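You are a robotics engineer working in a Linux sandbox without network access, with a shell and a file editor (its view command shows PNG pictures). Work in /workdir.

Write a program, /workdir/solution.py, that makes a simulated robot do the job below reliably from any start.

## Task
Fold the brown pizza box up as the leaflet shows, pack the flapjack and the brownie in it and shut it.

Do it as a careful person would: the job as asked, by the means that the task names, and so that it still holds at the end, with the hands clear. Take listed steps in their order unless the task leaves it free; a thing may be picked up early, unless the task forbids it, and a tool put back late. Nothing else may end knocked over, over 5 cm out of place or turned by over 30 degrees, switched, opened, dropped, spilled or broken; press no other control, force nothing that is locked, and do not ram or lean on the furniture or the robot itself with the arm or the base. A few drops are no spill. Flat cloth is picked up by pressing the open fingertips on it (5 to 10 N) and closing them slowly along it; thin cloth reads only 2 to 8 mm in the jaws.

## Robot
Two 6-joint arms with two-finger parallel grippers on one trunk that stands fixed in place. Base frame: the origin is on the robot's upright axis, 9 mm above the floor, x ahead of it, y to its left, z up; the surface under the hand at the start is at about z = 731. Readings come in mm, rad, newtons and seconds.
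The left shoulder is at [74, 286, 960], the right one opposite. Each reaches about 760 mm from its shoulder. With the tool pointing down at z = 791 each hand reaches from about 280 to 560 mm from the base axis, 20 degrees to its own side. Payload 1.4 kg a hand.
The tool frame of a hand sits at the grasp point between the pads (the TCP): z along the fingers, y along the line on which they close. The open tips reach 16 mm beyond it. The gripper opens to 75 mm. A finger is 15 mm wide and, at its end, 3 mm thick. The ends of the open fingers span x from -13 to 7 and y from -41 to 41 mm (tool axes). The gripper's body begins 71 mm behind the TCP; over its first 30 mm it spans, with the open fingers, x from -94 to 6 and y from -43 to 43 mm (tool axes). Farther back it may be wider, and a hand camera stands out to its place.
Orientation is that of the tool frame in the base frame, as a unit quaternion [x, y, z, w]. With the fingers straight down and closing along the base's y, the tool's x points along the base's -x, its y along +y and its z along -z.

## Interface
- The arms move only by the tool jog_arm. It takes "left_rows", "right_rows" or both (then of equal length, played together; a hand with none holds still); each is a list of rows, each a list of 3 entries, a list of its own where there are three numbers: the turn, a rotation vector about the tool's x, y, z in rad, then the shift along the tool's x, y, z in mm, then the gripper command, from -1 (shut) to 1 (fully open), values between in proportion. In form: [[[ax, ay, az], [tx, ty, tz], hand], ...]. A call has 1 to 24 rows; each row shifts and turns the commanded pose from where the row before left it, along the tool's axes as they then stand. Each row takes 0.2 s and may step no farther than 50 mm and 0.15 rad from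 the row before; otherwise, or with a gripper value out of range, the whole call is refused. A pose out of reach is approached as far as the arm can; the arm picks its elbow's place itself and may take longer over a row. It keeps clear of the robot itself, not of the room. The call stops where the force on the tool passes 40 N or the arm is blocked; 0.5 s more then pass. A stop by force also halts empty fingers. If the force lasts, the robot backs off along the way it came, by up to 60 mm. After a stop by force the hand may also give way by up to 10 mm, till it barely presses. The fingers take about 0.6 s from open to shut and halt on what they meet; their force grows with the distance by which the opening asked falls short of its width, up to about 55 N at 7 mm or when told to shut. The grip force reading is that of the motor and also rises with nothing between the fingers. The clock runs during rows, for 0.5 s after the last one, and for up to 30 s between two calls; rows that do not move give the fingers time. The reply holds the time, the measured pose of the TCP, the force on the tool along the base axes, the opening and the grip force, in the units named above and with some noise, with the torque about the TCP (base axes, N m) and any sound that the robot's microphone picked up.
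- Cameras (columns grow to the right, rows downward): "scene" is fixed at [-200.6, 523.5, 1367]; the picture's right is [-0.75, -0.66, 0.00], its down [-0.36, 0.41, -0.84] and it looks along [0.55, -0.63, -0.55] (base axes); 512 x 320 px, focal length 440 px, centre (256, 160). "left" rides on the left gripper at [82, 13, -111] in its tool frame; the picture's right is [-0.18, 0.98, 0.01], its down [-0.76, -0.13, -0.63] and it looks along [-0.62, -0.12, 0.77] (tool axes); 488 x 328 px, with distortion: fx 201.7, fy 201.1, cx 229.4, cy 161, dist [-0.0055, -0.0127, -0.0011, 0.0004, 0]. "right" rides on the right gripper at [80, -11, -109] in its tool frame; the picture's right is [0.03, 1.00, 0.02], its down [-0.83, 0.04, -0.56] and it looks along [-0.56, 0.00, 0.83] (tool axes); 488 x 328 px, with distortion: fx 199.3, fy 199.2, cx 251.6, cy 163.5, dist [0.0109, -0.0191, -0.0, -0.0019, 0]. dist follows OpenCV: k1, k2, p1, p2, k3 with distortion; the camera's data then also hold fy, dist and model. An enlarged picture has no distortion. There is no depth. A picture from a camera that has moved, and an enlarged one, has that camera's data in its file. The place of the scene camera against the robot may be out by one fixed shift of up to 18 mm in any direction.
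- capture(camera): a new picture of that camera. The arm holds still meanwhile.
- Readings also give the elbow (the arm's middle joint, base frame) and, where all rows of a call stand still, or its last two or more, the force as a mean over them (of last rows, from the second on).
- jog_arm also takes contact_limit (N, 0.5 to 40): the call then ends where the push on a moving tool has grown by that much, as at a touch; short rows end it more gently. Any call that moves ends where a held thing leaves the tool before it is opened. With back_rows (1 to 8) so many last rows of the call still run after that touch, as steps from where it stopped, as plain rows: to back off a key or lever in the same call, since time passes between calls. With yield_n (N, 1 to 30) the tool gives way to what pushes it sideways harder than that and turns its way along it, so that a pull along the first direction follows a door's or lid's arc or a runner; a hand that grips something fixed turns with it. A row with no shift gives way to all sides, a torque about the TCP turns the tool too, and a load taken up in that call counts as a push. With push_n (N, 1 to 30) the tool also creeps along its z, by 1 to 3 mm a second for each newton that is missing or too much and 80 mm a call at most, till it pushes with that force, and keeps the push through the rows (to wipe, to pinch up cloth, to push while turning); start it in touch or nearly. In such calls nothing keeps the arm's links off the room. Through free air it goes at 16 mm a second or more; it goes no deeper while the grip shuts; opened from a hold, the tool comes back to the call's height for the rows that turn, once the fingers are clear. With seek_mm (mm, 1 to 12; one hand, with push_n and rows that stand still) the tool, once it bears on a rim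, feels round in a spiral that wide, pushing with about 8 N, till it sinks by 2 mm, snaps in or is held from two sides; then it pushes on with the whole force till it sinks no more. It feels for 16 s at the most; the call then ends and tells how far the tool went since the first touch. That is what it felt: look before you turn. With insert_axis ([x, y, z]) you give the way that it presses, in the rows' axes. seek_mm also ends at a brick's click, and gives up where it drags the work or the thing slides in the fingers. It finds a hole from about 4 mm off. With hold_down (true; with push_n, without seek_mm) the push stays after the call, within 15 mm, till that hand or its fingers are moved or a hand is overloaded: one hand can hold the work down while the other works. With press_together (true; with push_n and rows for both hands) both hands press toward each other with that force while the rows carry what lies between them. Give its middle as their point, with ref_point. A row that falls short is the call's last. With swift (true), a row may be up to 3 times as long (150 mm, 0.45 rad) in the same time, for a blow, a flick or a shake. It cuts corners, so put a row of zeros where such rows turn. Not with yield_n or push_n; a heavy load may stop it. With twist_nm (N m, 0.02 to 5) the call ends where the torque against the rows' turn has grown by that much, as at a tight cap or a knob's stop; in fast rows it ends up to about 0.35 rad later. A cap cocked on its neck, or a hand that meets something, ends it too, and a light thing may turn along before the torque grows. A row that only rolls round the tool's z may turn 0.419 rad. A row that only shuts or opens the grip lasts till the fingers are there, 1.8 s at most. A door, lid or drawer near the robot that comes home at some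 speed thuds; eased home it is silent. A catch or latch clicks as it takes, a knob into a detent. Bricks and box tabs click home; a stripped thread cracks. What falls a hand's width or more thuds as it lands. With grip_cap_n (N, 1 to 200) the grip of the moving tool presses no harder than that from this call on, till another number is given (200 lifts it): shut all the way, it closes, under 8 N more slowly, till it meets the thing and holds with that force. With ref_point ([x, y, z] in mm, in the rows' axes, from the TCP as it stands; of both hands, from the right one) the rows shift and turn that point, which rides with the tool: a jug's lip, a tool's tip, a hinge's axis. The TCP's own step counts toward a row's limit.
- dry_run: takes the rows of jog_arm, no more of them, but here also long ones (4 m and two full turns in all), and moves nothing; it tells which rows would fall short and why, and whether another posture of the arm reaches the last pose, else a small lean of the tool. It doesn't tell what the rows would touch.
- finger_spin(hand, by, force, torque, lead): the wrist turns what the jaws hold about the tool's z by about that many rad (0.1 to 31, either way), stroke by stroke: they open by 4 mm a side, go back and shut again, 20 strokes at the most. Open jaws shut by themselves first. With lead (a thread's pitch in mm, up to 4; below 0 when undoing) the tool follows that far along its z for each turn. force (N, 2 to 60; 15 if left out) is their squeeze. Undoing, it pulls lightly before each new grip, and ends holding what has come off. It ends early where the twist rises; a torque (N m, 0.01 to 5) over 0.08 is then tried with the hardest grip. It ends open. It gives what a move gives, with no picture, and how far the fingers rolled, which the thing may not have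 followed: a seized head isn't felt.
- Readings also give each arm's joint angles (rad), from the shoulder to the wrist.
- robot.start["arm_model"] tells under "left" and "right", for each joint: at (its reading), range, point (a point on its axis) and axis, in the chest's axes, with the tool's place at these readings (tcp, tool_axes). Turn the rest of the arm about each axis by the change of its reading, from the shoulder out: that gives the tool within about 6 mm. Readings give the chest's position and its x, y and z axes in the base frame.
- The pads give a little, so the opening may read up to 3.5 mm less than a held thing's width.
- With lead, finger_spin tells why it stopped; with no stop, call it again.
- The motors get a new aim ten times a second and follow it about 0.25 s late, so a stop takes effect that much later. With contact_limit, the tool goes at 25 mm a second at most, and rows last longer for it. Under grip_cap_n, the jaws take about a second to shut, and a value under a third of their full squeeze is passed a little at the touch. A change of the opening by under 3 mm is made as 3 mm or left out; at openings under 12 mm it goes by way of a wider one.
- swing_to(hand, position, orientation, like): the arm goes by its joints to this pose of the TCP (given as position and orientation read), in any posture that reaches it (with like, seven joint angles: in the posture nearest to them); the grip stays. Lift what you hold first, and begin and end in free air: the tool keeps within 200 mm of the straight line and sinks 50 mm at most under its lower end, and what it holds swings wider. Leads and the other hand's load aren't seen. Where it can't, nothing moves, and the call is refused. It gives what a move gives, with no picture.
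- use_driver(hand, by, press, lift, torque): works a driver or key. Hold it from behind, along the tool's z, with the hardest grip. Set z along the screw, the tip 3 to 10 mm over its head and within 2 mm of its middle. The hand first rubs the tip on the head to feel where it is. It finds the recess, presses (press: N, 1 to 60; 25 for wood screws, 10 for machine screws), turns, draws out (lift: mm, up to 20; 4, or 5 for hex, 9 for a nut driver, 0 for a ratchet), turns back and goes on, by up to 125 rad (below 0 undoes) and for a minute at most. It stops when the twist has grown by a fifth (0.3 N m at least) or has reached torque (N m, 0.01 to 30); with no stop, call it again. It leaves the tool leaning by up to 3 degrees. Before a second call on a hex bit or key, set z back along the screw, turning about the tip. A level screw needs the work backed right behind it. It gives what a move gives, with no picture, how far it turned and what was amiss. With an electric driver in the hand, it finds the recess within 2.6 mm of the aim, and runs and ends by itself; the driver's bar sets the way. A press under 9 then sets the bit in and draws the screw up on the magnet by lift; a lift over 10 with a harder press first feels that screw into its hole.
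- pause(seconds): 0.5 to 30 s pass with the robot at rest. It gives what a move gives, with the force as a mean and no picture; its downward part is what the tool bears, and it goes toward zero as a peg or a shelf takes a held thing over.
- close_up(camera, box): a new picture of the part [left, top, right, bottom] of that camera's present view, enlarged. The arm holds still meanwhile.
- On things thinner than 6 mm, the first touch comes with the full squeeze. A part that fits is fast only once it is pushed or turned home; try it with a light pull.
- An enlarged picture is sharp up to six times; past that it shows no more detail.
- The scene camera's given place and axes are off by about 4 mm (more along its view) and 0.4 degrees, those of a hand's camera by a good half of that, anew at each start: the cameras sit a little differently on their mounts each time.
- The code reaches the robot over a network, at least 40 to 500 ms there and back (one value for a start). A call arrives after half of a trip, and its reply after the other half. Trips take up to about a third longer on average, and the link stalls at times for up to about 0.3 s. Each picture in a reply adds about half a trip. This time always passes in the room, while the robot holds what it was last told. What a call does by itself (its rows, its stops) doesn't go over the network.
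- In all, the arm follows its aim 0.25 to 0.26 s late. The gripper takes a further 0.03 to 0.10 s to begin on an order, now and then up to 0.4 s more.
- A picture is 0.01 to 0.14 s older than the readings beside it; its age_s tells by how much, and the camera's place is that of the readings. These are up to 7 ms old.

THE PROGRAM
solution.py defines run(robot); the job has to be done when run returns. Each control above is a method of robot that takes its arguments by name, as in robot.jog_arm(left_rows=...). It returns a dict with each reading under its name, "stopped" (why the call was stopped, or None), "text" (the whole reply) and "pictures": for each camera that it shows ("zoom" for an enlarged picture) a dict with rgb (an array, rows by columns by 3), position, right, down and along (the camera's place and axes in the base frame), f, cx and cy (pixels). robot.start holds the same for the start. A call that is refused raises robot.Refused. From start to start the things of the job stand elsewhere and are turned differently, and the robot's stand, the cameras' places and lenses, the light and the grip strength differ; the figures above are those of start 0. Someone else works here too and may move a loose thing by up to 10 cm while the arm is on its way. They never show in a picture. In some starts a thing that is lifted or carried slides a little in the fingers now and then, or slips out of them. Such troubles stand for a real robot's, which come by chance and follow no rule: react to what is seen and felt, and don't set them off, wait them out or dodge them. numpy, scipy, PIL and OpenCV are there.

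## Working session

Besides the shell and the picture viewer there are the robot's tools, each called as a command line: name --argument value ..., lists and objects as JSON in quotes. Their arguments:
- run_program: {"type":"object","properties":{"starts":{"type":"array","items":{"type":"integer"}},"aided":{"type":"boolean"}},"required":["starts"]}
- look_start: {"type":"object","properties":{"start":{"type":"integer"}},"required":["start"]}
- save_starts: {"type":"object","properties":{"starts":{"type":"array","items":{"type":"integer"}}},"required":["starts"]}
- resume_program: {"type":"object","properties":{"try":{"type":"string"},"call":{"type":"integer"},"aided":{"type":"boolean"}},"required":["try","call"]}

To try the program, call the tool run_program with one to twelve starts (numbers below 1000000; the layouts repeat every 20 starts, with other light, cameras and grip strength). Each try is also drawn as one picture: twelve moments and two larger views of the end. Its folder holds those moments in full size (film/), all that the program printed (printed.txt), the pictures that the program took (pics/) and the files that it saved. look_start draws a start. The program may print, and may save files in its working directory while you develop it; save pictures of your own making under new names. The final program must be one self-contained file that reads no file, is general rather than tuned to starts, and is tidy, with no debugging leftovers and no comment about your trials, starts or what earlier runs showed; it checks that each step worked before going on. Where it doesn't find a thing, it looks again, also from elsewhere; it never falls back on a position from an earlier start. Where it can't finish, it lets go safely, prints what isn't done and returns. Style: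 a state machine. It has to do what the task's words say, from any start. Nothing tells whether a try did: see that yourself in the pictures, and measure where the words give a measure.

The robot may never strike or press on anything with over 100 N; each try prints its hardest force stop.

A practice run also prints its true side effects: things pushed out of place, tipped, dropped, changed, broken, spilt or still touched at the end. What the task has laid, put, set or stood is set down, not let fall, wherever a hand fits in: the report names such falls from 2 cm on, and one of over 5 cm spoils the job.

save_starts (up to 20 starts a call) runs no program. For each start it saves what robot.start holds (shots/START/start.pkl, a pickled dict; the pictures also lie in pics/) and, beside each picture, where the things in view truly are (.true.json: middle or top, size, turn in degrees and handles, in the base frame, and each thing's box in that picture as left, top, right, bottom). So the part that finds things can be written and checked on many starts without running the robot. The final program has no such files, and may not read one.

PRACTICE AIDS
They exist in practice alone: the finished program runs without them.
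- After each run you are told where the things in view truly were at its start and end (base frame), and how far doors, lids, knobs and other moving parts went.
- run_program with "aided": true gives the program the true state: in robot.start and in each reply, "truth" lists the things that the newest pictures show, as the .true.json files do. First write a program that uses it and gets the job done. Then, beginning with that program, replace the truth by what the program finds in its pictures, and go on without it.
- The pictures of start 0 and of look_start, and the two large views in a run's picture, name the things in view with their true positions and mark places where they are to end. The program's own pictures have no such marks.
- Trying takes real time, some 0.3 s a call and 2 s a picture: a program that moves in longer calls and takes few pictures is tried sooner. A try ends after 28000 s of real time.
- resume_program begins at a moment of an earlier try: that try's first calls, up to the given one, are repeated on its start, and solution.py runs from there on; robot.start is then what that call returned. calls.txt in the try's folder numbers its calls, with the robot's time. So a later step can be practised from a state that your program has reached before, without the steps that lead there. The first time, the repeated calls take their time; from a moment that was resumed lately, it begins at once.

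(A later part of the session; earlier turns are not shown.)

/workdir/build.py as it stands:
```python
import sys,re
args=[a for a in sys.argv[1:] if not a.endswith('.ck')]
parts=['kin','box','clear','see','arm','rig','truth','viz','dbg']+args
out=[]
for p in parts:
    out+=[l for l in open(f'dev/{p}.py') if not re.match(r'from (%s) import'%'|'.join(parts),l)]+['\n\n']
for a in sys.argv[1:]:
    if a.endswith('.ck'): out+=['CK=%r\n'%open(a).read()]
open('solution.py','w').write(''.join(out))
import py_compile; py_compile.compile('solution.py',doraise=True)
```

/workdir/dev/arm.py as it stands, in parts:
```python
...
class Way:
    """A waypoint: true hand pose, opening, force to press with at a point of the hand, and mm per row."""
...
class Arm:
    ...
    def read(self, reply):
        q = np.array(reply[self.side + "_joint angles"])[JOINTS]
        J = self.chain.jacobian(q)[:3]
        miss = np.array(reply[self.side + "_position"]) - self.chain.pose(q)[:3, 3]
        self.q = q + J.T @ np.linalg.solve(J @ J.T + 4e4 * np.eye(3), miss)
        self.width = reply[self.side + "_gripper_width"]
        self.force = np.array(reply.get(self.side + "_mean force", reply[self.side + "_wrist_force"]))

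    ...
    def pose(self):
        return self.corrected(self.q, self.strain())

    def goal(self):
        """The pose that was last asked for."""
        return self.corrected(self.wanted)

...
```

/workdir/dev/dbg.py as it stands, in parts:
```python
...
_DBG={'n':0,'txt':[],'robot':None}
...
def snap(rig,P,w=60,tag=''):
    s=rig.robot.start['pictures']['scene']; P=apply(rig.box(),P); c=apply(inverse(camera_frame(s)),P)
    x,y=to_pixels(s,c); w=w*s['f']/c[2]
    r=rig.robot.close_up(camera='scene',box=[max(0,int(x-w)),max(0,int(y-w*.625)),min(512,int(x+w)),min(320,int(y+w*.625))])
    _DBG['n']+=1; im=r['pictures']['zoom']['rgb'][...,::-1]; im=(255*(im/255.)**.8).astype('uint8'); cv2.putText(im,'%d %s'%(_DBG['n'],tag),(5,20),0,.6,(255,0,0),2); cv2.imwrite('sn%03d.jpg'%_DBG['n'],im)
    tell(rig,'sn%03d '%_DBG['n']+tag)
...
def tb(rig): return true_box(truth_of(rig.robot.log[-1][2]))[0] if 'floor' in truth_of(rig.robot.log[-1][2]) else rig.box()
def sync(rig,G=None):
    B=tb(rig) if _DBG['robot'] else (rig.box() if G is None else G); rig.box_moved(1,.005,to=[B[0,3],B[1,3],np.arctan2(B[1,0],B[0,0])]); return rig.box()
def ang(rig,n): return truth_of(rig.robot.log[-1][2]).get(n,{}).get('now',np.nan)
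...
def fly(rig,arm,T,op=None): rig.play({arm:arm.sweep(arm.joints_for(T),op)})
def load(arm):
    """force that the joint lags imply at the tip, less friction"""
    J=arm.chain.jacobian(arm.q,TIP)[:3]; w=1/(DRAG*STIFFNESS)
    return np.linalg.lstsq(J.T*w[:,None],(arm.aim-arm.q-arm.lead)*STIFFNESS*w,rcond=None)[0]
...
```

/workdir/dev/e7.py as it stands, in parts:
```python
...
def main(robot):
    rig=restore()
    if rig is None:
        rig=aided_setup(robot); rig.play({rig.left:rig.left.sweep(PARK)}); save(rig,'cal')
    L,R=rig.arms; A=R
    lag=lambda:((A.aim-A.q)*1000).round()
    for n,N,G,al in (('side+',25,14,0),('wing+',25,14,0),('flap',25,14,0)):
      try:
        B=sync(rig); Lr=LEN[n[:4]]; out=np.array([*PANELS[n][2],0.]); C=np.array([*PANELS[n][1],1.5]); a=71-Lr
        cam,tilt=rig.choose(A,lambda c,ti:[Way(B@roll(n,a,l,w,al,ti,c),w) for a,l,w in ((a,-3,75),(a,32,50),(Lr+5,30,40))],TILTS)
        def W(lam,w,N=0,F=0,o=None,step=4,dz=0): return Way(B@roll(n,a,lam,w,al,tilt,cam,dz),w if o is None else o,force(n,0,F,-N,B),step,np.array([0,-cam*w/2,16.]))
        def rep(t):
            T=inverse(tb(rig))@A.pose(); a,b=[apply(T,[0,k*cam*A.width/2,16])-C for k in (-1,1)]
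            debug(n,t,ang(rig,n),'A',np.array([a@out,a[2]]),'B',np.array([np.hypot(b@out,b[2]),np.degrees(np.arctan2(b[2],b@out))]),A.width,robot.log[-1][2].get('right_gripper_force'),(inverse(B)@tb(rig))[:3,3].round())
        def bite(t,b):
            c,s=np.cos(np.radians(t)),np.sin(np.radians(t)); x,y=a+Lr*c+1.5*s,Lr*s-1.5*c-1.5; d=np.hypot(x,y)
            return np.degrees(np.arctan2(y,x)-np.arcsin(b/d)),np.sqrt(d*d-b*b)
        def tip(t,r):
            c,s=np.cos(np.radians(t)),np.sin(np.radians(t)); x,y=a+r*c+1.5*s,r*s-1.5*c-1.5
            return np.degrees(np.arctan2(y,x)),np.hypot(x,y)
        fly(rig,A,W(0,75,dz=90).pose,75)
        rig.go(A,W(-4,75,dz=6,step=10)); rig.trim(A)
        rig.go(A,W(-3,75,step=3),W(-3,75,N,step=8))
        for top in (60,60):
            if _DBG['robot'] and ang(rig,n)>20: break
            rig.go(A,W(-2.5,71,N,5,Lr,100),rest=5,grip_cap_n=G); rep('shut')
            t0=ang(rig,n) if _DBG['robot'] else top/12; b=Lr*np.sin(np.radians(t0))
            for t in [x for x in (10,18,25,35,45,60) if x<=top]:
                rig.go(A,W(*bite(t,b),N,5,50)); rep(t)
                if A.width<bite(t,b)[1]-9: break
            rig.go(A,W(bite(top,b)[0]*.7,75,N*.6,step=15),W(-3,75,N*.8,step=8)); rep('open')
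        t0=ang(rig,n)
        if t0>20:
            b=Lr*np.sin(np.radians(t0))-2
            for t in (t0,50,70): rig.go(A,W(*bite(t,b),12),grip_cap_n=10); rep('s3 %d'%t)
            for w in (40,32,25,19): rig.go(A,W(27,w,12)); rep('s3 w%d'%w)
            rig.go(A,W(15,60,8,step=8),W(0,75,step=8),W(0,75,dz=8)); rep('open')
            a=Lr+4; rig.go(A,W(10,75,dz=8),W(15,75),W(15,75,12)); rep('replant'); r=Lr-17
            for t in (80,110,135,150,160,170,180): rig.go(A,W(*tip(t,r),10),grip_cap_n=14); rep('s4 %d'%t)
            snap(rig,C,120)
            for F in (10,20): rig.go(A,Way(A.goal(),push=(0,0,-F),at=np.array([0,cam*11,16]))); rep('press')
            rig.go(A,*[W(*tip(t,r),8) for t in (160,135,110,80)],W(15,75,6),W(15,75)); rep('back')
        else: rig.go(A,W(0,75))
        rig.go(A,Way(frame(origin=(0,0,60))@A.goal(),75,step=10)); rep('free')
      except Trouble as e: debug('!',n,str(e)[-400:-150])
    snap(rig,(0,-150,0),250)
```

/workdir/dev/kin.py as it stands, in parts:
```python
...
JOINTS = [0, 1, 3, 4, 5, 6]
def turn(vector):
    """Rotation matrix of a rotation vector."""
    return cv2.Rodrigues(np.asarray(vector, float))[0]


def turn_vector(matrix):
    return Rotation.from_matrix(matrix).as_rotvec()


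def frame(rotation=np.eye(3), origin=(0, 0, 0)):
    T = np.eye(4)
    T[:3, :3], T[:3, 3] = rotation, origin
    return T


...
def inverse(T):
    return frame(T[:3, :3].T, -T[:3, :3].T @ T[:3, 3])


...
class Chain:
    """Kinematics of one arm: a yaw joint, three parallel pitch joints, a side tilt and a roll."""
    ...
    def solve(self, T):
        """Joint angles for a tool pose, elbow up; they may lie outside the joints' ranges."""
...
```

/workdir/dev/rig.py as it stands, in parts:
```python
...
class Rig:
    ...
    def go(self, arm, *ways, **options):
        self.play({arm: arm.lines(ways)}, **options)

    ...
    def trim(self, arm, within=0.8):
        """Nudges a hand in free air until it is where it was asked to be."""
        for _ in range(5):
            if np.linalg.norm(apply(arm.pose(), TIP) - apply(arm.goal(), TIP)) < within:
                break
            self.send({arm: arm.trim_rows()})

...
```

```bash
cd /workdir && grep -v ' look \|choose\|lens' $(ls -d runs/*|tail -1)/debug.txt | tr -s ' '
```

```text
[38] side+ shut 0.4 A [-25.8 -1.2] B [44.7 -5.4] 70.4 14.0 [1. 0. 1.]
[39] side+ 10 9.0 A [-27.5 -0.8] B [42.5 3.9] 70.0 11.8 [1. 0. 0.]
[40] side+ 18 17.3 A [-28.1 -1.1] B [41.4 12.6] 69.2 8.7 [1. 0. 0.]
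[41] side+ 25 24.1 A [-29.4 -1.2] B [39.8 20.4] 68.4 11.8 [1. 0. 1.]
[42] side+ 35 34.0 A [-29.8 -1.3] B [39.2 32. ] 66.8 10.6 [1. 0. 1.]
[43] side+ 45 43.8 A [-28.8 -2. ] B [38.6 43. ] 63.6 9.6 [1. 0. 1.]
[44] side+ 60 23.6 A [-21.2 -2.3] B [36. 54.4] 52.6 0.1 [-4. -0. 1.]
[45] side+ open 23.6 A [-14.3 -0.2] B [60.7 -2.1] 75.0 0.0 [-4. -0. 1.]
[46] side+ s3 23 23.6 A [-13.7 1.2] B [55.3 1.6] 69.0 0.1 [-4. -0. 1.]
[47] side+ s3 50 23.6 A [-15.4 1.5] B [48.5 24.6] 62.4 0.0 [-3. -0. 1.]
[48] side+ s3 70 23.3 A [-15.7 1.6] B [43.4 42.3] 55.2 0.0 [-3. 0. 1.]
[49] side+ s3 w40 23.3 A [-16. 0.6] B [28.5 44.2] 41.2 0.1 [-3. 0. 1.]
[50] side+ s3 w32 23.3 A [-14.9 0.9] B [22.5 48.3] 33.8 0.1 [-3. 0. 1.]
[51] side+ s3 w25 23.3 A [-14.8 1. ] B [16. 57.4] 26.6 0.1 [-2. 0. 1.]
[52] side+ s3 w19 23.3 A [-14.4 1.1] B [10.7 74.8] 19.6 0.0 [-2. 1. 1.]
[53] side+ open 23.3 A [-19. 8.8] B [56.3 9.2] 74.6 0.1 [-3. 1. 1.]
[54] side+ replant 24.3 A [-29.5 1.3] B [46.6 24.2] 74.2 0.1 [-29. -1. 1.]
[55] side+ s4 80 24.4 A [-27.1 1.6] B [42.3 43.7] 64.0 0.1 [-29. -1. 1.]
[56] side+ s4 110 24.4 A [-26.4 1.9] B [33.1 61.7] 50.2 0.1 [-28. -0. 1.]
[57] side+ s4 135 24.4 A [-25.2 1.5] B [22.3 77.9] 36.2 0.0 [-27. -0. 1.]
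[58] side+ s4 150 24.4 A [-25. 0.8] B [15.9 88.4] 29.6 0.1 [-27. -0. 1.]
[59] side+ s4 160 24.4 A [-24.9 0.7] B [11.8 96.7] 26.0 0.0 [-27. -0. 1.]
[60] side+ s4 170 24.4 A [-23.6 0.8] B [ 6.7 103. ] 22.8 0.0 [-26. -0. 1.]
[61] side+ s4 180 23.9 A [-23. 0.6] B [ 2.9 161.5] 20.2 0.6 [-26. -0. 1.]
[62] sn001 box [-25.6 -0. 0.7] 2.0 tilt 0 {'side+': 24}
[63] side+ press 23.7 A [-22.9 0.8] B [ 2.9 159.2] 20.2 0.1 [-26. -0. 1.]
[64] side+ press 23.7 A [-23.2 0. ] B [ 3. 177.8] 20.2 0.8 [-26. -0. 1.]
[66] side+ back 23.7 A [-23.4 2.1] B [51.3 24. ] 72.8 0.1 [-28. 1. 0.]
[67] side+ free 23.7 A [-24.3 57.3] B [88.6 58.6] 72.8 0.0 [-28. 1. 1.]
[77] wing+ shut 0.8 A [-32.8 0.3] B [35.9 -3.8] 68.6 15.1 [0. 0. 0.]
[78] wing+ 10 8.9 A [-33.8 0.4] B [34.5 5. ] 68.2 12.6 [0. 0. 0.]
[79] wing+ 18 16.0 A [-35.3 0.3] B [32.9 12.8] 67.8 10.6 [0. 0. 0.]
[80] wing+ 25 23.7 A [-36. 0.2] B [32.1 21.9] 66.8 13.5 [0. 0. 0.]
[81] wing+ 35 32.5 A [-37.1 -0.4] B [31.1 32.2] 65.6 13.7 [0. 0. 0.]
[82] wing+ 45 42.4 A [-37.4 -0.8] B [30.6 44.5] 63.2 10.4 [0. 0. 0.]
[83] wing+ 60 20.2 A [-38.2 -1.5] B [22.4 76.6] 49.2 0.1 [0. 0. 0.]
[84] wing+ open 20.2 A [-28.7 0.9] B [46.3 -2. ] 75.0 0.9 [ 0. -0. 0.]
[85] wing+ s3 20 20.2 A [-28.9 1.9] B [39.1 3. ] 68.0 0.0 [ 1. -0. 0.]
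[86] wing+ s3 50 33.5 A [-29.3 1.9] B [38.4 31.4] 64.6 0.1 [ 1. -0. 0.]
[87] wing+ s3 70 21.1 A [-27. 1.9] B [37. 48.4] 57.6 0.0 [ 0. -0. 0.]
[88] wing+ s3 w40 21.1 A [-27.1 1.6] B [21.8 69.1] 39.6 0.1 [ 0. -0. 0.]
[89] wing+ s3 w32 21.1 A [-26.4 1.7] B [16.8 83. ] 32.2 0.1 [-0. -0. 0.]
[90] wing+ s3 w25 21.1 A [-26.4 1.6] B [ 14. 107.] 25.2 0.1 [-0. -0. 0.]
[91] wing+ s3 w19 21.1 A [-26. 1.7] B [ 14.2 135.1] 18.0 0.0 [-2. -0. 0.]
[92] wing+ open 21.1 A [-28.9 8. ] B [46.5 9.8] 74.8 0.0 [-2. -1. 0.]
[93] wing+ replant 20.4 A [-38.3 2.1] B [39.5 29.4] 74.8 0.1 [-6. 0. 0.]
[94] wing+ s4 80 20.4 A [-37.9 2.1] B [25.7 60.2] 54.6 0.0 [-5. 0. 0.]
[95] wing+ s4 110 20.4 A [-37.8 2.1] B [21.2 93.5] 41.2 0.1 [-4. -0. 1.]
[96] wing+ s4 135 20.4 A [-37.6 2. ] B [ 19.6 112.4] 34.2 0.1 [-4. -0. 0.]
[97] wing+ s4 150 20.4 A [-37.3 1.7] B [ 17.8 133.6] 27.4 0.0 [-4. -0. 0.]
[98] wing+ s4 160 20.4 A [-36.9 1.7] B [ 16.9 146.5] 24.0 0.0 [-3. -1. 1.]
[99] wing+ s4 170 20.4 A [-35.8 1.3] B [ 15.7 161.3] 21.2 0.1 [-3. -1. 1.]
[100] wing+ s4 180 20.4 A [-35.7 1.5] B [ 14.6 173.4] 21.2 0.0 [-3. -1. 1.]
[101] sn002 box [-30.9 0.1 0.6] 1.1 tilt 0 {'wing+': 20, 'side+': 24}
[102] wing+ press 20.4 A [-35.7 1.6] B [ 14.6 173.2] 21.2 0.0 [-3. -1. 1.]
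[103] wing+ press 20.4 A [-36.1 1.1] B [ 14.9 176.3] 21.2 0.2 [-3. -1. 1.]
[105] wing+ back 20.4 A [-36.1 2.2] B [42.3 30.6] 75.0 0.1 [-3. -2. 0.]
[106] wing+ free 20.4 A [-35.6 59.3] B [86.9 64.9] 75.0 0.1 [-3. -2. 0.]
[115] flap shut 0.3 A [-30.6 0.9] B [36.2 -3.2] 66.8 13.7 [-0. -1. 1.]
[116] flap 10 9.0 A [-31.7 0.9] B [34.9 5.9] 66.4 11.8 [-0. -1. 1.]
[117] flap 18 16.3 A [-32.2 0.7] B [34.3 13.7] 66.0 8.9 [-0. -1. 1.]
[118] flap 25 23.3 A [-32.1 1.1] B [34.3 22.3] 65.0 13.0 [-0. -1. 1.]
[119] flap 35 32.7 A [-32.3 1.2] B [34.3 32.8] 63.6 13.3 [-0. -1. 1.]
[120] flap 45 42.7 A [-32.4 1.1] B [34.4 43.7] 61.6 10.5 [ 0. -0. 1.]
[121] flap 60 57.4 A [-31.4 0.3] B [33.9 59.4] 56.6 9.3 [ 0. -0. 1.]
[122] flap open 25.8 A [-27.9 1.2] B [47.1 -1.7] 75.0 0.0 [ 0. -0. 1.]
[123] flap s3 25 25.8 A [-27.9 1.7] B [39. 1.9] 66.8 0.1 [-0. -1. 1.]
[124] flap s3 50 27.7 A [-28.3 2.1] B [37.4 25.5] 63.6 0.0 [-0. -1. 1.]
[125] flap s3 70 26.6 A [-26.3 2.1] B [35.7 43.3] 56.8 0.0 [ 0. -0. 1.]
[126] flap s3 w40 26.6 A [-26.4 1.8] B [21.8 68.6] 39.0 0.0 [ 0. -2. 1.]
[127] flap s3 w32 26.6 A [-25.9 1.7] B [16.9 83.7] 31.6 0.0 [ 0. -2. 1.]
[128] flap s3 w25 26.6 A [-25.7 1.9] B [ 14.3 105.1] 25.0 0.0 [ 0. -2. 1.]
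[129] flap s3 w19 26.6 A [-25.9 1.8] B [ 14.5 132.5] 18.4 0.1 [ 1. -3. 1.]
[130] flap open 26.6 A [-34.2 7.1] B [41.2 9.5] 74.8 0.0 [ 1. -2. 1.]
[131] flap replant 25.9 A [-39.9 2.2] B [38.4 32.6] 74.6 0.1 [0. 6. 0.]
[132] flap s4 80 25.9 A [-40.2 2.1] B [24.8 67. ] 54.0 0.1 [1. 3. 1.]
[133] flap s4 110 25.9 A [-39.8 2.2] B [23.1 93.7] 43.6 0.0 [1. 2. 1.]
[134] flap s4 135 25.9 A [-39.3 2. ] B [ 20.8 119.6] 33.2 0.2 [1. 1. 1.]
[135] flap s4 150 25.9 A [-39.6 2.2] B [ 20.6 138.4] 26.8 0.0 [1. 1. 1.]
[136] flap s4 160 25.9 A [-39.2 2. ] B [ 19.7 149.7] 23.6 0.0 [2. 0. 1.]
[137] flap s4 170 25.9 A [-39.1 1.8] B [ 17.3 157.5] 23.6 0.0 [2. 0. 1.]
[138] flap s4 180 25.9 A [-39.1 1.6] B [ 18.8 173.3] 20.4 0.1 [2. 0. 1.]
[139] sn003 box [-29.5 -0.9 0.6] 1.4 tilt 0 {'flap': 26, 'wing+': 20, 'side+': 24}
[140] flap press 25.9 A [-38.4 1.7] B [ 18.1 173.8] 20.4 0.1 [2. 0. 1.]
[141] flap press 25.9 A [-38.5 1.3] B [ 18.2 175.1] 20.4 0.1 [2. 0. 0.]
[143] flap back 25.9 A [-39.4 2.9] B [39.6 34.8] 74.6 0.0 [2. 1. 1.]
[144] flap free 25.9 A [-41.2 57.7] B [82.9 68.1] 74.6 0.1 [2. 1. 1.]
[145] sn004 box [-29.6 0.4 0.5] 1.6 tilt 0 {'flap': 26, 'wing+': 20, 'side+': 24}
```

```bash
cd /workdir && python3 - <<'E'
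s=open('dev/e7.py').read()
i=s.index("        def bite(t,b)"); j=s.index("        rig.go(A,Way(frame(origin=(0,0,60))")
s=s[:i]+'''        def bite(t,b):
            c,s=np.cos(np.radians(t)),np.sin(np.radians(t)); x,y=at+Lr*c+1.5*s,Lr*s-1.5*c-1.5; d=np.hypot(x,y)
            return np.degrees(np.arctan2(y,x)-np.arcsin(b/d)),np.sqrt(d*d-b*b)
        def tip(t,r):
            c,s=np.cos(np.radians(t)),np.sin(np.radians(t)); x,y=at+r*c+1.5*s,r*s-1.5*c-1.5
            return np.degrees(np.arctan2(y,x)),np.hypot(x,y)
        def plant(N,lam):
            rig.go(A,W(lam,75,dz=6,step=6)); rig.trim(A); rig.go(A,W(lam,75,step=3),W(lam,75,N,step=8))
        def release(lam):
            rig.go(A,W(lam,A.width,3,0,A.opening,8),W(lam,75,dz=4,step=12))
        fly(rig,A,W(0,75,dz=90).pose,75); plant(N,-3)
        rig.go(A,W(-2.5,71,N,5,50,100),rest=5,grip_cap_n=G); rep('shut'); at=A.width-Lr
        for t in (15,30,45): rig.go(A,W(*bite(t,0),N,5,50))
        rep(t); rig.go(A,W(*bite(24,0),N,5,50)); release(bite(24,0)[0]); rep('open'); t0=ang(rig,n)
        B=sync(rig); c,s=np.cos(np.radians(t0)),np.sin(np.radians(t0)); a=70-Lr*c; plant(16,0)
        rig.go(A,W(0,71,16,3,50,100),rest=5,grip_cap_n=9); rep('shut'); at=A.width-Lr*c-1.5*s; b=Lr*s-3
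        for t in (45,60,75): lam,w=bite(t,b); rig.go(A,W(lam,w,16,3,w-6)); rep('s2 %d'%t)
        for t in (90,105,120,135):
            w=at*np.cos(np.radians(lam))+(Lr if t<lam+90 else 20)*np.cos(np.radians(t-lam))+.5; rig.go(A,W(lam,w,16,2,w-1)); rep('s2 %d'%t)
        rig.go(A,W(lam-8,55,12),W(15,65,10)); release(10); rep('open')
        if ang(rig,n)>45:
            B=sync(rig); at=a=Lr+4; plant(14,10); rep('replant'); r=Lr-17
            for t in (80,110,135,150,165,180): rig.go(A,W(*tip(t,r),14),grip_cap_n=14); rep('s3 %d'%t)
            snap(rig,C,120)
            for F in (10,20): rig.go(A,Way(A.goal(),push=(0,0,-F),at=np.array([0,cam*20,16]))); rep('press')
            rig.go(A,*[W(*tip(t,r),8) for t in (160,135,110,80)],W(15,75,6),W(15,75)); rep('back')
'''+s[j:]
s=s.replace("            T=inverse(tb(rig))@A.pose(); a,b","            if not _DBG['robot']: return\n            T=inverse(tb(rig))@A.pose(); a,b")
s=s.replace(",('flap',25,14,0))",")")
open('dev/e7.py','w').write(s)
E
python3 build.py e7 runs/019_start9/cal.ck && python3 mock.py 9
```

```text
[0] ! choose right [-1, 0] 0.0 [ -48.1 -106.  -317.7   -0.7]
[0] ! choose right [1, 0] 0.0 [ -44.7  -73.2 -565.    -0.7]
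9 ok 67.2 s
```

resume_program --try "019_start9" --call 29 --aided true

```text
start 9: the program ran to its end; ended at 199 s after 62 calls; force stops 0; side effects: none; picture: runs/021_start9/film.png
truly, at the start (base frame, mm): brown pizza box middle [367.0, -165.0, 742.0], turned 173.0 degrees; flapjack middle [423.0, 169.0, 761.0], turned 75.0 degrees; brown pizza box inside top [367.0, -167.0, 744.0], turned 173.0 degrees; brownie middle [338.0, 215.0, 761.0], turned -106.0 degrees; brown pizza box right side middle [257.0, -151.0, 742.0], turned to 0.0 degrees (shut 90.0, open 0.0); brown pizza box right front ear middle [272.0, -35.0, 742.0], turned to -0.0 degrees (shut 90.0, open 0.0); brown pizza box front wall middle [382.0, -50.0, 742.0], turned to -0.0 degrees (shut 90.0, open 0.0); brown pizza box right back ear middle [243.0, -265.0, 742.0], turned to 0.0 degrees (shut 90.0, open 0.0); brown pizza box back wall middle [353.0, -280.0, 742.0], turned to -0.0 degrees (shut 90.0, open 0.0); brown pizza box wall top middle [385.0, -23.0, 742.0], turned to -0.0 degrees (shut 90.0, open 0.0); brown pizza box inner wall middle [388.0, 4.0, 742.0], turned to 0.0 degrees (shut 90.0, open 0.0); brown pizza box left side middle [477.0, -179.0, 742.0], turned to 0.0 degrees (shut 90.0, open 0.0); brown pizza box left front ear middle [492.0, -62.0, 742.0], turned to -0.0 degrees (shut 90.0, open 0.0); brown pizza box left back ear middle [462.0, -293.0, 742.0], turned to 0.0 degrees (shut 90.0, open 0.0); brown pizza box right lid wing middle [239.0, -380.0, 742.0], turned to 0.0 degrees (shut 90.0, open 0.0); brown pizza box lid middle [339.0, -389.0, 742.0], turned to 0.0 degrees (shut 90.0, open 0.0)
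truly, at the end (base frame, mm): brown pizza box middle [335.0, -159.0, 743.0], turned 170.0 degrees; brown pizza box inside top [334.0, -160.0, 744.0], turned 170.0 degrees; brownie middle [338.0, 215.0, 761.0], turned -106.0 degrees; brown pizza box left lid wing middle [394.0, -402.0, 749.0], turned to 21.4 degrees (shut 90.0, open 0.0); brown pizza box lid middle [297.0, -382.0, 742.0], turned to 0.1 degrees (shut 90.0, open 0.0); brown pizza box left back ear middle [423.0, -291.0, 751.0], turned to 0.0 degrees (shut 90.0, open 0.0); brown pizza box lid flap middle [279.0, -486.0, 743.0], turned to 0.1 degrees (shut 90.0, open 0.0); brown pizza box back wall middle [315.0, -273.0, 743.0], turned to -0.1 degrees (shut 90.0, open 0.0); brown pizza box right lid wing middle [197.0, -368.0, 743.0], turned to 0.1 degrees (shut 90.0, open 0.0); brown pizza box left side middle [442.0, -177.0, 751.0], turned to 21.0 degrees (shut 90.0, open 0.0); brown pizza box right back ear middle [206.0, -254.0, 743.0], turned to 0.0 degrees (shut 90.0, open 0.0); box leaflet middle [683.0, -459.0, 874.0], turned -87.0 degrees; tray bake board middle [384.0, 174.0, 746.0], turned -115.0 degrees; brown pizza box right side middle [226.0, -140.0, 743.0], turned to 0.0 degrees (shut 90.0, open 0.0); brown pizza box left front ear middle [462.0, -61.0, 751.0], turned to 0.0 degrees (shut 90.0, open 0.0); brown pizza box front wall middle [354.0, -45.0, 743.0], turned to 0.0 degrees (shut 90.0, open 0.0)
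truly, parts that move: brown pizza box right side turns from 90 (shut) to 0 (open) degrees: 0 at the start, 0 to 0 on the way, 0 at the end; brown pizza box right front ear turns from 90 (shut) to 0 (open) degrees: -0 at the start, -0 to 0.1 on the way, 0 at the end; brown pizza box front wall turns from 90 (shut) to 0 (open) degrees: -0 at the start, -0 to 0.1 on the way, 0 at the end; brown pizza box right back ear turns from 90 (shut) to 0 (open) degrees: 0 at the start, 0 to 0 on the way, 0 at the end; brown pizza box back wall turns from 90 (shut) to 0 (open) degrees: -0 at the start, -0.1 to -0 on the way, -0.1 at the end; brown pizza box wall top turns from 90 (shut) to 0 (open) degrees: -0 at the start, -0 to -0 on the way, -0 at the end; brown pizza box inner wall turns from 90 (shut) to 0 (open) degrees: 0 at the start, 0 to 0 on the way, -0 at the end; brown pizza box left side turns from 90 (shut) to 0 (open) degrees: 0 at the start, 0 to 45 on the way, 21 at the end
```

```bash
cd /workdir && grep -v ' look \|choose\|lens' $(ls -d runs/*|tail -1)/debug.txt | tr -s ' '
```

```text
[38] side+ shut 0.6 A [-25.5 -1.3] B [44.6 -5.3] 70.0 13.6 [ 1. -0. 1.]
[41] side+ 45 45.0 A [-28.9 -2.2] B [38.3 44.4] 63.2 9.4 [1. 0. 1.]
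[43] side+ open 20.1 A [-19.2 4.9] B [58.4 23.4] 75.0 0.1 [-2. 0. 1.]
[47] side+ shut 21.5 A [-23.3 0.3] B [43.7 0.8] 67.0 8.6 [0. 0. 1.]
[48] side+ s2 45 33.8 A [-16.4 0.8] B [42.7 24.3] 57.8 1.8 [-7. -1. 1.]
[49] side+ s2 60 44.6 A [-15.1 -0.4] B [40.4 35.8] 53.6 1.4 [-9. -1. 1.]
[50] side+ s2 75 21.0 A [-6.6 0. ] B [43.1 41.9] 48.2 0.1 [-20. -2. 1.]
[51] side+ s2 90 21.0 A [-7.2 -0.8] B [38.3 42.2] 44.4 0.1 [-20. -1. 1.]
[52] side+ s2 105 21.0 A [-7.4 -1.6] B [29.7 43.6] 36.4 0.0 [-20. -1. 1.]
[53] side+ s2 120 21.0 A [-7.1 -1.7] B [17.4 47.5] 23.8 0.1 [-19. -1. 1.]
[54] side+ s2 135 21.0 A [-6.9 -1.6] B [ 9.4 55.4] 15.4 0.0 [-19. -1. 1.]
[56] side+ open 21.0 A [-4.9 4.3] B [70.7 14.3] 74.6 0.0 [-19. -1. 1.]
[57] side+ free 21.0 A [-6.9 58.8] B [97.7 47. ] 74.6 0.0 [-19. -1. 1.]
[67] wing+ shut 0.4 A [-32.2 0.2] B [35.7 -4.4] 67.8 14.8 [1. 0. 0.]
[70] wing+ 45 45.0 A [-36.2 -0.8] B [29.9 48.5] 60.6 9.2 [1. 0. 0.]
[72] wing+ open 20.1 A [-28.6 3.4] B [48.5 22.4] 75.0 0.1 [-0. -0. 0.]
[80] wing+ shut 20.7 A [-32.1 1.2] B [34.9 1.6] 67.0 11.5 [0. 0. 1.]
[81] wing+ s2 45 35.9 A [-25.4 1.6] B [34.3 27.2] 57.6 3.0 [-2. 1. 0.]
[82] wing+ s2 60 45.7 A [-24.4 0. ] B [30.9 39.1] 52.2 3.4 [-3. 1. 0.]
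[83] wing+ s2 75 53.5 A [-22. -0.4] B [30.7 49.1] 48.2 0.0 [-5. 2. 0.]
[84] wing+ s2 90 46.7 A [-15.7 -0.3] B [31.3 43.5] 44.2 1.4 [-8. 2. 0.]
[85] wing+ s2 105 38.5 A [-5.6 -0.1] B [31.3 34.9] 36.2 5.2 [-11. 4. 1.]
[86] wing+ s2 120 39.6 A [-5.7 -0.2] B [30.9 36. ] 35.8 10.6 [-11. 4. 1.]
[87] wing+ s2 135 40.1 A [-5.8 -0.6] B [30.6 36. ] 35.8 10.8 [-11. 4. 1.]
[89] wing+ open 21.4 A [-7.7 3.9] B [68.2 14.5] 75.0 0.1 [-11. 3. 1.]
[90] wing+ free 21.4 A [-8.2 61.4] B [99. 48.5] 75.0 0.0 [-11. 3. 1.]
[91] sn001 box [-33.1 2.2 0.5] -2.6 tilt 0 {'wing+': 21, 'side+': 21}
```

```bash
cd /workdir && python3 - <<'E'
s=open('dev/e7.py').read()
i=s.index("        B=sync(rig); c,s="); j=s.index("        if ang(rig,n)>45")
s=s[:i]+'''        B=sync(rig); c,s=np.cos(np.radians(t0)),np.sin(np.radians(t0)); a=70-Lr*c; plant(N,-2)
        rig.go(A,W(-2,71,N,2,12,100),rest=5,grip_cap_n=9); rep('shut'); at=A.width-Lr*c-1.5*s; b=Lr*s-1
        for t in (35,50,65,80,90): lam,w=bite(t,b); rig.go(A,W(lam,w,N,2,12)); rep('s2 %d %d'%(t,lam))
        for w in (32,25,18,12): rig.go(A,W(lam,w,20,0,12)); rep('s2 w%d'%w)
        snap(rig,C,120)
        rig.go(A,W(lam-8,55,12),W(15,65,10)); release(10); rep('open')
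'''+s[j:]
open('dev/e7.py','w').write(s)
E
python3 build.py e7 runs/019_start9/cal.ck && python3 mock.py 9
```

```text
[0] ! choose right [-1, 0] 0.0 [ -48.1 -106.  -317.7   -0.7]solution.py:929: RuntimeWarning: invalid value encountered in arcsin
  return np.degrees(np.arctan2(y,x)-np.arcsin(b/d)),np.sqrt(d*d-b*b)
solution.py:929: RuntimeWarning: invalid value encountered in sqrt
  return np.degrees(np.arctan2(y,x)-np.arcsin(b/d)),np.sqrt(d*d-b*b)
numpy/linalg/_linalg.py:2431: RuntimeWarning: invalid value encountered in det
  r = _umath_linalg.det(a, signature=signature)
Traceback (most recent call last):
  File "/workdir/mock.py", line 23, in <module>
    try: g['main'](Mock(int(i))); print(i,'ok',N[0]*.2,'s')
         ~~~~~~~~~^^^^^^^^^^^^^^
  File "solution.py", line 943, in main
    for t in (35,50,65,80,90): lam,w=bite(t,b); rig.go(A,W(lam,w,N,2,12)); rep('s2 %d %d'%(t,lam))
                                                ~~~~~~^^^^^^^^^^^^^^^^^^^
  File "solution.py", line 594, in go
    self.play({arm: arm.lines(ways)}, **options)
                    ~~~~~~~~~^^^^^^
  File "solution.py", line 508, in lines
    swing = np.linalg.norm(turn_vector(T[:3, :3].T @ way.pose[:3, :3]))
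                           ~~~~~~~~~~~^^^^^^^^^^^^^^^^^^^^^^^^^^^^^^^^
  File "solution.py", line 14, in turn_vector
    return Rotation.from_matrix(matrix).as_rotvec()
           ~~~~~~~~~~~~~~~~~~~~^^^^^^^^
  File "scipy/spatial/transform/_rotation.pyx", line 1159, in scipy.spatial.transform._rotation.Rotation.from_matrix
numpy.linalg.LinAlgError: SVD did not converge
```

resume_program --try "019_start9" --call 29 --aided true

```text
start 9: the program ran to its end; ended at 204 s after 62 calls; force stops 0; side effects: bake box lid is still touched; picture: runs/022_start9/film.png
truly, at the start (base frame, mm): brown pizza box middle [367.0, -165.0, 742.0], turned 173.0 degrees; flapjack middle [423.0, 169.0, 761.0], turned 75.0 degrees; brown pizza box inside top [367.0, -167.0, 744.0], turned 173.0 degrees; brownie middle [338.0, 215.0, 761.0], turned -106.0 degrees; brown pizza box right side middle [257.0, -151.0, 742.0], turned to 0.0 degrees (shut 90.0, open 0.0); brown pizza box right front ear middle [272.0, -35.0, 742.0], turned to -0.0 degrees (shut 90.0, open 0.0); brown pizza box front wall middle [382.0, -50.0, 742.0], turned to -0.0 degrees (shut 90.0, open 0.0); brown pizza box right back ear middle [243.0, -265.0, 742.0], turned to 0.0 degrees (shut 90.0, open 0.0); brown pizza box back wall middle [353.0, -280.0, 742.0], turned to -0.0 degrees (shut 90.0, open 0.0); brown pizza box wall top middle [385.0, -23.0, 742.0], turned to -0.0 degrees (shut 90.0, open 0.0); brown pizza box inner wall middle [388.0, 4.0, 742.0], turned to 0.0 degrees (shut 90.0, open 0.0); brown pizza box left side middle [477.0, -179.0, 742.0], turned to 0.0 degrees (shut 90.0, open 0.0); brown pizza box left front ear middle [492.0, -62.0, 742.0], turned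 to -0.0 degrees (shut 90.0, open 0.0); brown pizza box left back ear middle [462.0, -293.0, 742.0], turned to 0.0 degrees (shut 90.0, open 0.0); brown pizza box right lid wing middle [239.0, -380.0, 742.0], turned to 0.0 degrees (shut 90.0, open 0.0); brown pizza box lid middle [339.0, -389.0, 742.0], turned to 0.0 degrees (shut 90.0, open 0.0)
truly, at the end (base frame, mm): brown pizza box middle [407.0, -146.0, 743.0], turned 172.0 degrees; flapjack middle [423.0, 169.0, 761.0], turned 75.0 degrees; brown pizza box inside top [407.0, -148.0, 744.0], turned 172.0 degrees; brownie middle [338.0, 215.0, 761.0], turned -106.0 degrees; brown pizza box left lid wing middle [475.0, -388.0, 743.0], turned to 0.1 degrees (shut 90.0, open 0.0); brown pizza box lid middle [375.0, -370.0, 742.0], turned to 0.0 degrees (shut 90.0, open 0.0); brown pizza box left back ear middle [499.0, -276.0, 749.0], turned to 0.0 degrees (shut 90.0, open 0.0); brown pizza box back wall middle [391.0, -261.0, 742.0], turned to -0.0 degrees (shut 90.0, open 0.0); brown pizza box lid flap middle [361.0, -475.0, 743.0], turned to 0.0 degrees (shut 90.0, open 0.0); brown pizza box right lid wing middle [275.0, -360.0, 743.0], turned to 0.0 degrees (shut 90.0, open 0.0); brown pizza box right back ear middle [281.0, -245.0, 743.0], turned to 0.1 degrees (shut 90.0, open 0.0); brown pizza box left side middle [515.0, -162.0, 749.0], turned to 16.7 degrees (shut 90.0, open 0.0); box leaflet middle [683.0, -459.0, 874.0], turned -87.0 degrees; brown pizza box right side middle [297.0, -131.0, 743.0], turned to 0.1 degrees (shut 90.0, open 0.0); tray bake board middle [384.0, 174.0, 746.0], turned -115.0 degrees; brown pizza box left front ear middle [531.0, -45.0, 750.0], turned to 0.5 degrees (shut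 90.0, open 0.0)
truly, parts that move: brown pizza box right side turns from 90 (shut) to 0 (open) degrees: 0 at the start, 0 to 0.1 on the way, 0.1 at the end; brown pizza box right front ear turns from 90 (shut) to 0 (open) degrees: -0 at the start, -0 to 0.2 on the way, 0.2 at the end; brown pizza box front wall turns from 90 (shut) to 0 (open) degrees: -0 at the start, -0 to 0.2 on the way, 0.2 at the end; brown pizza box right back ear turns from 90 (shut) to 0 (open) degrees: 0 at the start, 0 to 0.1 on the way, 0.1 at the end; brown pizza box back wall turns from 90 (shut) to 0 (open) degrees: -0 at the start, -0 to -0 on the way, -0 at the end; brown pizza box wall top turns from 90 (shut) to 0 (open) degrees: -0 at the start, -0 to -0 on the way, -0 at the end; brown pizza box inner wall turns from 90 (shut) to 0 (open) degrees: 0 at the start, 0 to 0 on the way, -0 at the end; brown pizza box left side turns from 90 (shut) to 0 (open) degrees: 0 at the start, 0 to 45.5 on the way, 16.7 at the end
```

```bash
cd /workdir && grep -v ' look \|choose\|lens' $(ls -d runs/*|tail -1)/debug.txt | tr -s ' '
```

```text
[38] side+ shut 0.2 A [-24.1 -1.3] B [44.5 -5.7] 68.4 11.4 [ 1. -0. 1.]
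[41] side+ 45 45.5 A [-27.9 -2. ] B [38.4 45.4] 62.2 8.3 [ 1. -0. 1.]
[43] side+ open 17.9 A [55.6 92.8] B [179.4 49.6] 74.8 0.0 [-2. -0. 1.]
[51] side+ shut 17.9 A [74.6 42.9] B [136.3 25.9] 50.8 0.0 [0. 0. 1.]
[52] side+ s2 35 13 17.9 A [25.8 21. ] B [44.6 34.4] 11.8 0.1 [-0. 0. 1.]
[53] side+ s2 50 27 17.9 A [2.2 6.6] B [17.5 44.4] 11.8 0.1 [-0. 0. 1.]
[54] side+ s2 65 41 17.9 A [-0.9 3. ] B [13.3 52.4] 11.8 0.1 [ 5. -1. 1.]
[55] side+ s2 80 55 17.9 A [-0.7 3.3] B [14. 65.5] 11.6 0.0 [22. -0. 1.]
[56] side+ s2 90 65 17.9 A [-0.9 6.6] B [17.8 78.5] 11.8 0.1 [34. 2. 1.]
[57] side+ s2 w32 17.9 A [ 3.5 10.4] B [22.7 70.2] 11.8 0.0 [35. 3. 1.]
[58] side+ s2 w25 17.9 A [6.2 9.9] B [23.3 64.1] 11.8 0.0 [36. 4. 1.]
[59] side+ s2 w18 17.9 A [ 7.8 10.4] B [24.5 61.5] 11.8 0.1 [36. 5. 1.]
[60] side+ s2 w12 17.9 A [ 8.7 10.4] B [24.9 59.8] 11.8 0.0 [36. 5. 1.]
[61] sn001 box [34.5 5.2 0.8] -3.0 tilt 0 {'side+': 18}
[64] side+ open 16.7 A [16.5 96.9] B [158.6 60. ] 74.8 0.1 [35. 5. 1.]
[65] side+ free 16.7 A [ -3.9 157.4] B [207.1 73.6] 74.8 0.0 [35. 5. 1.]
[75] wing+ shut 0.0 A [37.6 20.6] B [92.5 19.2] 50.8 0.0 [0. 0. 1.]
[78] wing+ 45 0.1 A [-26.7 1.7] B [32.3 60.5] 50.2 0.1 [-2. 3. 1.]
[80] wing+ open 0.1 A [50.7 70.6] B [159.4 45.5] 74.8 0.0 [-2. 3. 1.]
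[88] wing+ shut 0.1 A [68.5 31. ] B [113.7 21.6] 38.8 0.1 [-0. -0. 1.]
[89] wing+ s2 35 32 0.1 A [-4.7 2.9] B [10.5 62.2] 11.6 0.2 [-3. 2. 1.]
[90] wing+ s2 50 48 0.1 A [-5.9 1.8] B [10.1 82.4] 11.0 0.1 [ 4. 15. 1.]
[90] [-0.59, 0.92, 2.71, -1.56, 1.2, 1.48]
[90] ! wing+ 
[91] sn002 box [36.8 23.4 0.5] -0.9 tilt 0 {'side+': 17}
```

```bash
cd /workdir && python3 - <<'E'
import pickle
for r,ii in (('022',(41,42,43,79)),('021',(42,))):
    L=pickle.load(open(f'runs/{r}_start9/log.pkl','rb'))
    for i in ii:
        n,k,p=L[i-29]; t=[l for l in p['text'].split('\n') if not l.startswith(('left_','chest','right_orient','right_elbow','right_joint','right_torque'))]
        print(r,i,len(k['right_rows']),' | '.join(t)[:520])
E
```

```text
022 41 6 time_s: 96.3 | right_position: [440.1, -182.9, 765.2] | right_wrist_force: [9.9, -1.0, 21.3] | right_gripper_width: 62.2 | right_gripper_force: 8.3 | right joints allow a turn about the tool's z of: [2.967, -1.222]
022 42 8 time_s: 99.2 | right_position: [471.8, -169.2, 782.7] | right_wrist_force: [-7.5, -2.1, 2.4] | right_gripper_width: 50.0 | right_gripper_force: 0.1 | right joints allow a turn about the tool's z of: [3.142, -1.047]
022 43 9 time_s: 101.9 | right_position: [530.2, -153.6, 866.2] | right_wrist_force: [-1.8, -0.5, -2.5] | right_gripper_width: 74.8 | right_gripper_force: 0.0 | right joints allow a turn about the tool's z of: [3.142, -1.047]
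022 79 9 time_s: 179.4 | right_position: [448.7, -373.7, 767.1] | right_wrist_force: [-6.0, 1.1, 3.7] | right_gripper_width: 50.6 | right_gripper_force: 0.0 | right joints allow a turn about the tool's z of: [0.524, -3.665]
021 42 8 time_s: 98.3 | right_position: [450.4, -185.9, 761.3] | right_wrist_force: [-0.5, -0.3, 26.1] | right_gripper_width: 63.6 | right_gripper_force: 12.2 | right joints allow a turn about the tool's z of: [3.142, -1.047]
```

```bash
cd /workdir && cat > dev/a8.py <<'E'
import pickle,sys; sys.path.insert(0,'dev')
from kin import *
np.set_printoptions(precision=1,suppress=True,linewidth=200)
def meas(p,s): return frame(Rotation.from_quat(p[s+'_orientation']).as_matrix(),p[s+'_position'])
L0=pickle.load(open('runs/019_start9/log.pkl','rb'))
for r in ('019','020','021','022'):
    L=L0 if r=='019' else L0[:30]+pickle.load(open(f'runs/{r}_start9/log.pkl','rb'))[1:]
    T=meas(L[0][2],'right'); o=[]
    for i,(n,k,p) in enumerate(L):
        for a,t,g in k.get('right_rows',[]): T=T@frame(turn(a),t)
        if 'right_rows' in k:
            d=inverse(meas(p,'right'))@T; e=np.linalg.norm(d[:3,3])
            if e>55 and (r!='022' or i<43): o.append('%d:%.0f/%.0f'%(i,e,np.degrees(np.linalg.norm(turn_vector(d[:3,:3])))))
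    print(r,' '.join(o))
E
python3 dev/a8.py
```

```text
019 38:66/7 39:76/11 40:87/13 42:67/8 43:75/10 44:85/13 45:95/16 46:74/13 47:81/15 48:87/16 61:58/9 62:68/11 63:77/13 65:61/10 66:67/11 67:76/13 68:85/15 69:69/12 70:66/12 71:74/14
020 38:68/8 39:78/11 40:89/14 41:99/16 42:114/20 43:128/23 44:140/27 49:58/11 50:64/11 51:62/11 52:61/11 76:56/4 77:64/10 78:75/12 79:85/14 80:95/17 81:110/20 82:123/23 83:135/26 120:57/11 121:73/15
021 37:70/2 38:68/8 39:86/13 40:108/19 41:129/24 42:107/20 48:68/12 49:80/14 50:88/16 51:89/16 52:97/18 53:98/18 54:99/18 66:57/3 67:66/9 68:87/14 69:109/20 70:131/24 71:105/21 81:69/12 82:80/15 83:89/16 84:85/16 85:90/17 86:100/19 87:105/20
022 37:69/2 38:69/7 39:88/14 40:111/19 41:131/24 42:141/26
```

```bash
cd /workdir && cat > dev/a8.py <<'E'
import pickle,sys; sys.path.insert(0,'dev')
from kin import *
np.set_printoptions(precision=2,suppress=True,linewidth=200)
def meas(p,s): return frame(Rotation.from_quat(p[s+'_orientation']).as_matrix(),p[s+'_position'])
L0=pickle.load(open('runs/019_start9/log.pkl','rb')); S=L0[0][2]; C=Chain(S['arm_model']['right'],np.array(S['chest position']))
for r,ii in (('020',(43,44,83)),('021',(41,42,70)),('022',(40,41,42,43))):
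    L=L0[:30]+pickle.load(open(f'runs/{r}_start9/log.pkl','rb'))[1:]
    T=meas(L[0][2],'right')
    for i,(n,k,p) in enumerate(L):
        for a,t,g in k.get('right_rows',[]): T=T@frame(turn(a),t)
        if i in ii:
            d=inverse(meas(p,'right'))@T; q=np.array(p['right_joint angles'])[JOINTS]
            print(r,i,d[:3,3].round(),C.solve(T)-q,p['right_wrist_force'],p['right_torque'],p['right_gripper_force'],len(k['right_rows']),round(p['time_s']-L[i-1][2]['time_s'],1),p['stopped'])
print([k for k in p if k not in S])
E
python3 dev/a8.py; cat runs/022_start9/printed.txt | head -5
```

```text
020 43 [ 47. 118.   8.] [ 0.02  0.11  0.09  0.18 -0.15  0.09] [8.9, -1.7, 21.0] [0.1, 0.4, 0.19] 9.6 5 2.1 None
020 44 [ 59. 127. -13.] [ 0.03  0.1   0.09  0.26 -0.17  0.09] [9.6, -0.1, 19.8] [-0.04, 0.12, 0.11] 0.1 6 2.1 None
020 83 [  18. -134.   -8.] [-0.01  0.09  0.09  0.26  0.12 -0.09] [8.0, -1.1, 18.7] [0.03, 0.21, -0.18] 0.1 5 2.4 None
021 41 [ 47. 120.   6.] [ 0.02  0.1   0.09  0.19 -0.16  0.09] [9.3, -1.8, 22.1] [0.1, 0.43, 0.22] 9.4 6 2.1 None
021 42 [27. 95. 41.] [-0.    0.13  0.06  0.1  -0.18  0.03] [-0.5, -0.3, 26.1] [-0.01, 0.18, -0.16] 12.2 8 2.5 None
021 70 [  13. -130.    3.] [-0.02  0.09  0.1   0.22  0.11 -0.08] [9.7, -1.0, 17.6] [0.07, 0.32, -0.24] 9.2 5 1.8 None
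022 40 [ 36. 101.  26.] [ 0.03  0.11  0.09  0.12 -0.12  0.08] [9.3, -0.2, 22.1] [0.1, 0.65, 0.15] 12.7 6 2.6 None
022 41 [ 49. 122.   4.] [ 0.02  0.11  0.09  0.2  -0.16  0.09] [9.9, -1.0, 21.3] [0.09, 0.39, 0.27] 8.3 6 2.1 None
022 42 [ 55. 122.  42.] [-0.    0.19  0.06  0.18 -0.16  0.03] [-7.5, -2.1, 2.4] [-0.02, -0.13, -0.14] 0.1 8 2.9 None
022 43 [ 55. 109.  38.] [-0.03  0.18  0.01  0.21 -0.12  0.05] [-1.8, -0.5, -2.5] [0.18, -0.03, 0.02] 0.0 9 2.7 None
['3.20 times; it has an f, cx and cy of its own']
```

```bash
cd /workdir && cat >> dev/a8.py <<'E'
T=meas(L[41][2],'right'); 
for a,t,g in L[42][1]['right_rows']: T=T@frame(turn(a),t); print(np.array(a),np.array(t),round(g,2))
print(T[:3,3],L[42][2]['right_position'])
E
python3 dev/a8.py | tail -9
cat > solution.py <<'E'
def run(robot):
    for i in range(3):
        r=robot.jog_arm(right_rows=[[[0,0,0],[0,0,0.0 if i<2 else 1],1/3]]*2)
        print(r['right_position'],r['right_wrist_force'],r['right_gripper_force'],r['stopped'])
    for i in range(8):
        r=robot.jog_arm(right_rows=[[[0,0,0],[0,3,3],1/3]])
        print(r['right_position'],r['right_wrist_force'],r['right_gripper_force'],r['stopped'])
E
```

```text
[-0.07  0.    0.01] [-1.6  -0.27  7.09] 0.33
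[-0.02 -0.   -0.01] [-2.85 -4.25 -1.33] 0.33
[-0.02 -0.   -0.  ] [-2.95 -4.52 -1.25] 0.33
[-0.02 -0.    0.  ] [-3.03 -4.54 -1.17] 0.33
[-0.02 -0.    0.  ] [-3.13 -4.88 -1.09] 0.33
[-0.02 -0.    0.  ] [-3.22 -5.21 -1.  ] 0.33
[-0.02 -0.    0.  ] [-3.28 -5.53 -0.9 ] 0.33
[0. 0. 0.] [0. 0. 0.] 0.33
[ 471.92 -170.12  776.43] [471.8, -169.2, 782.7]
```

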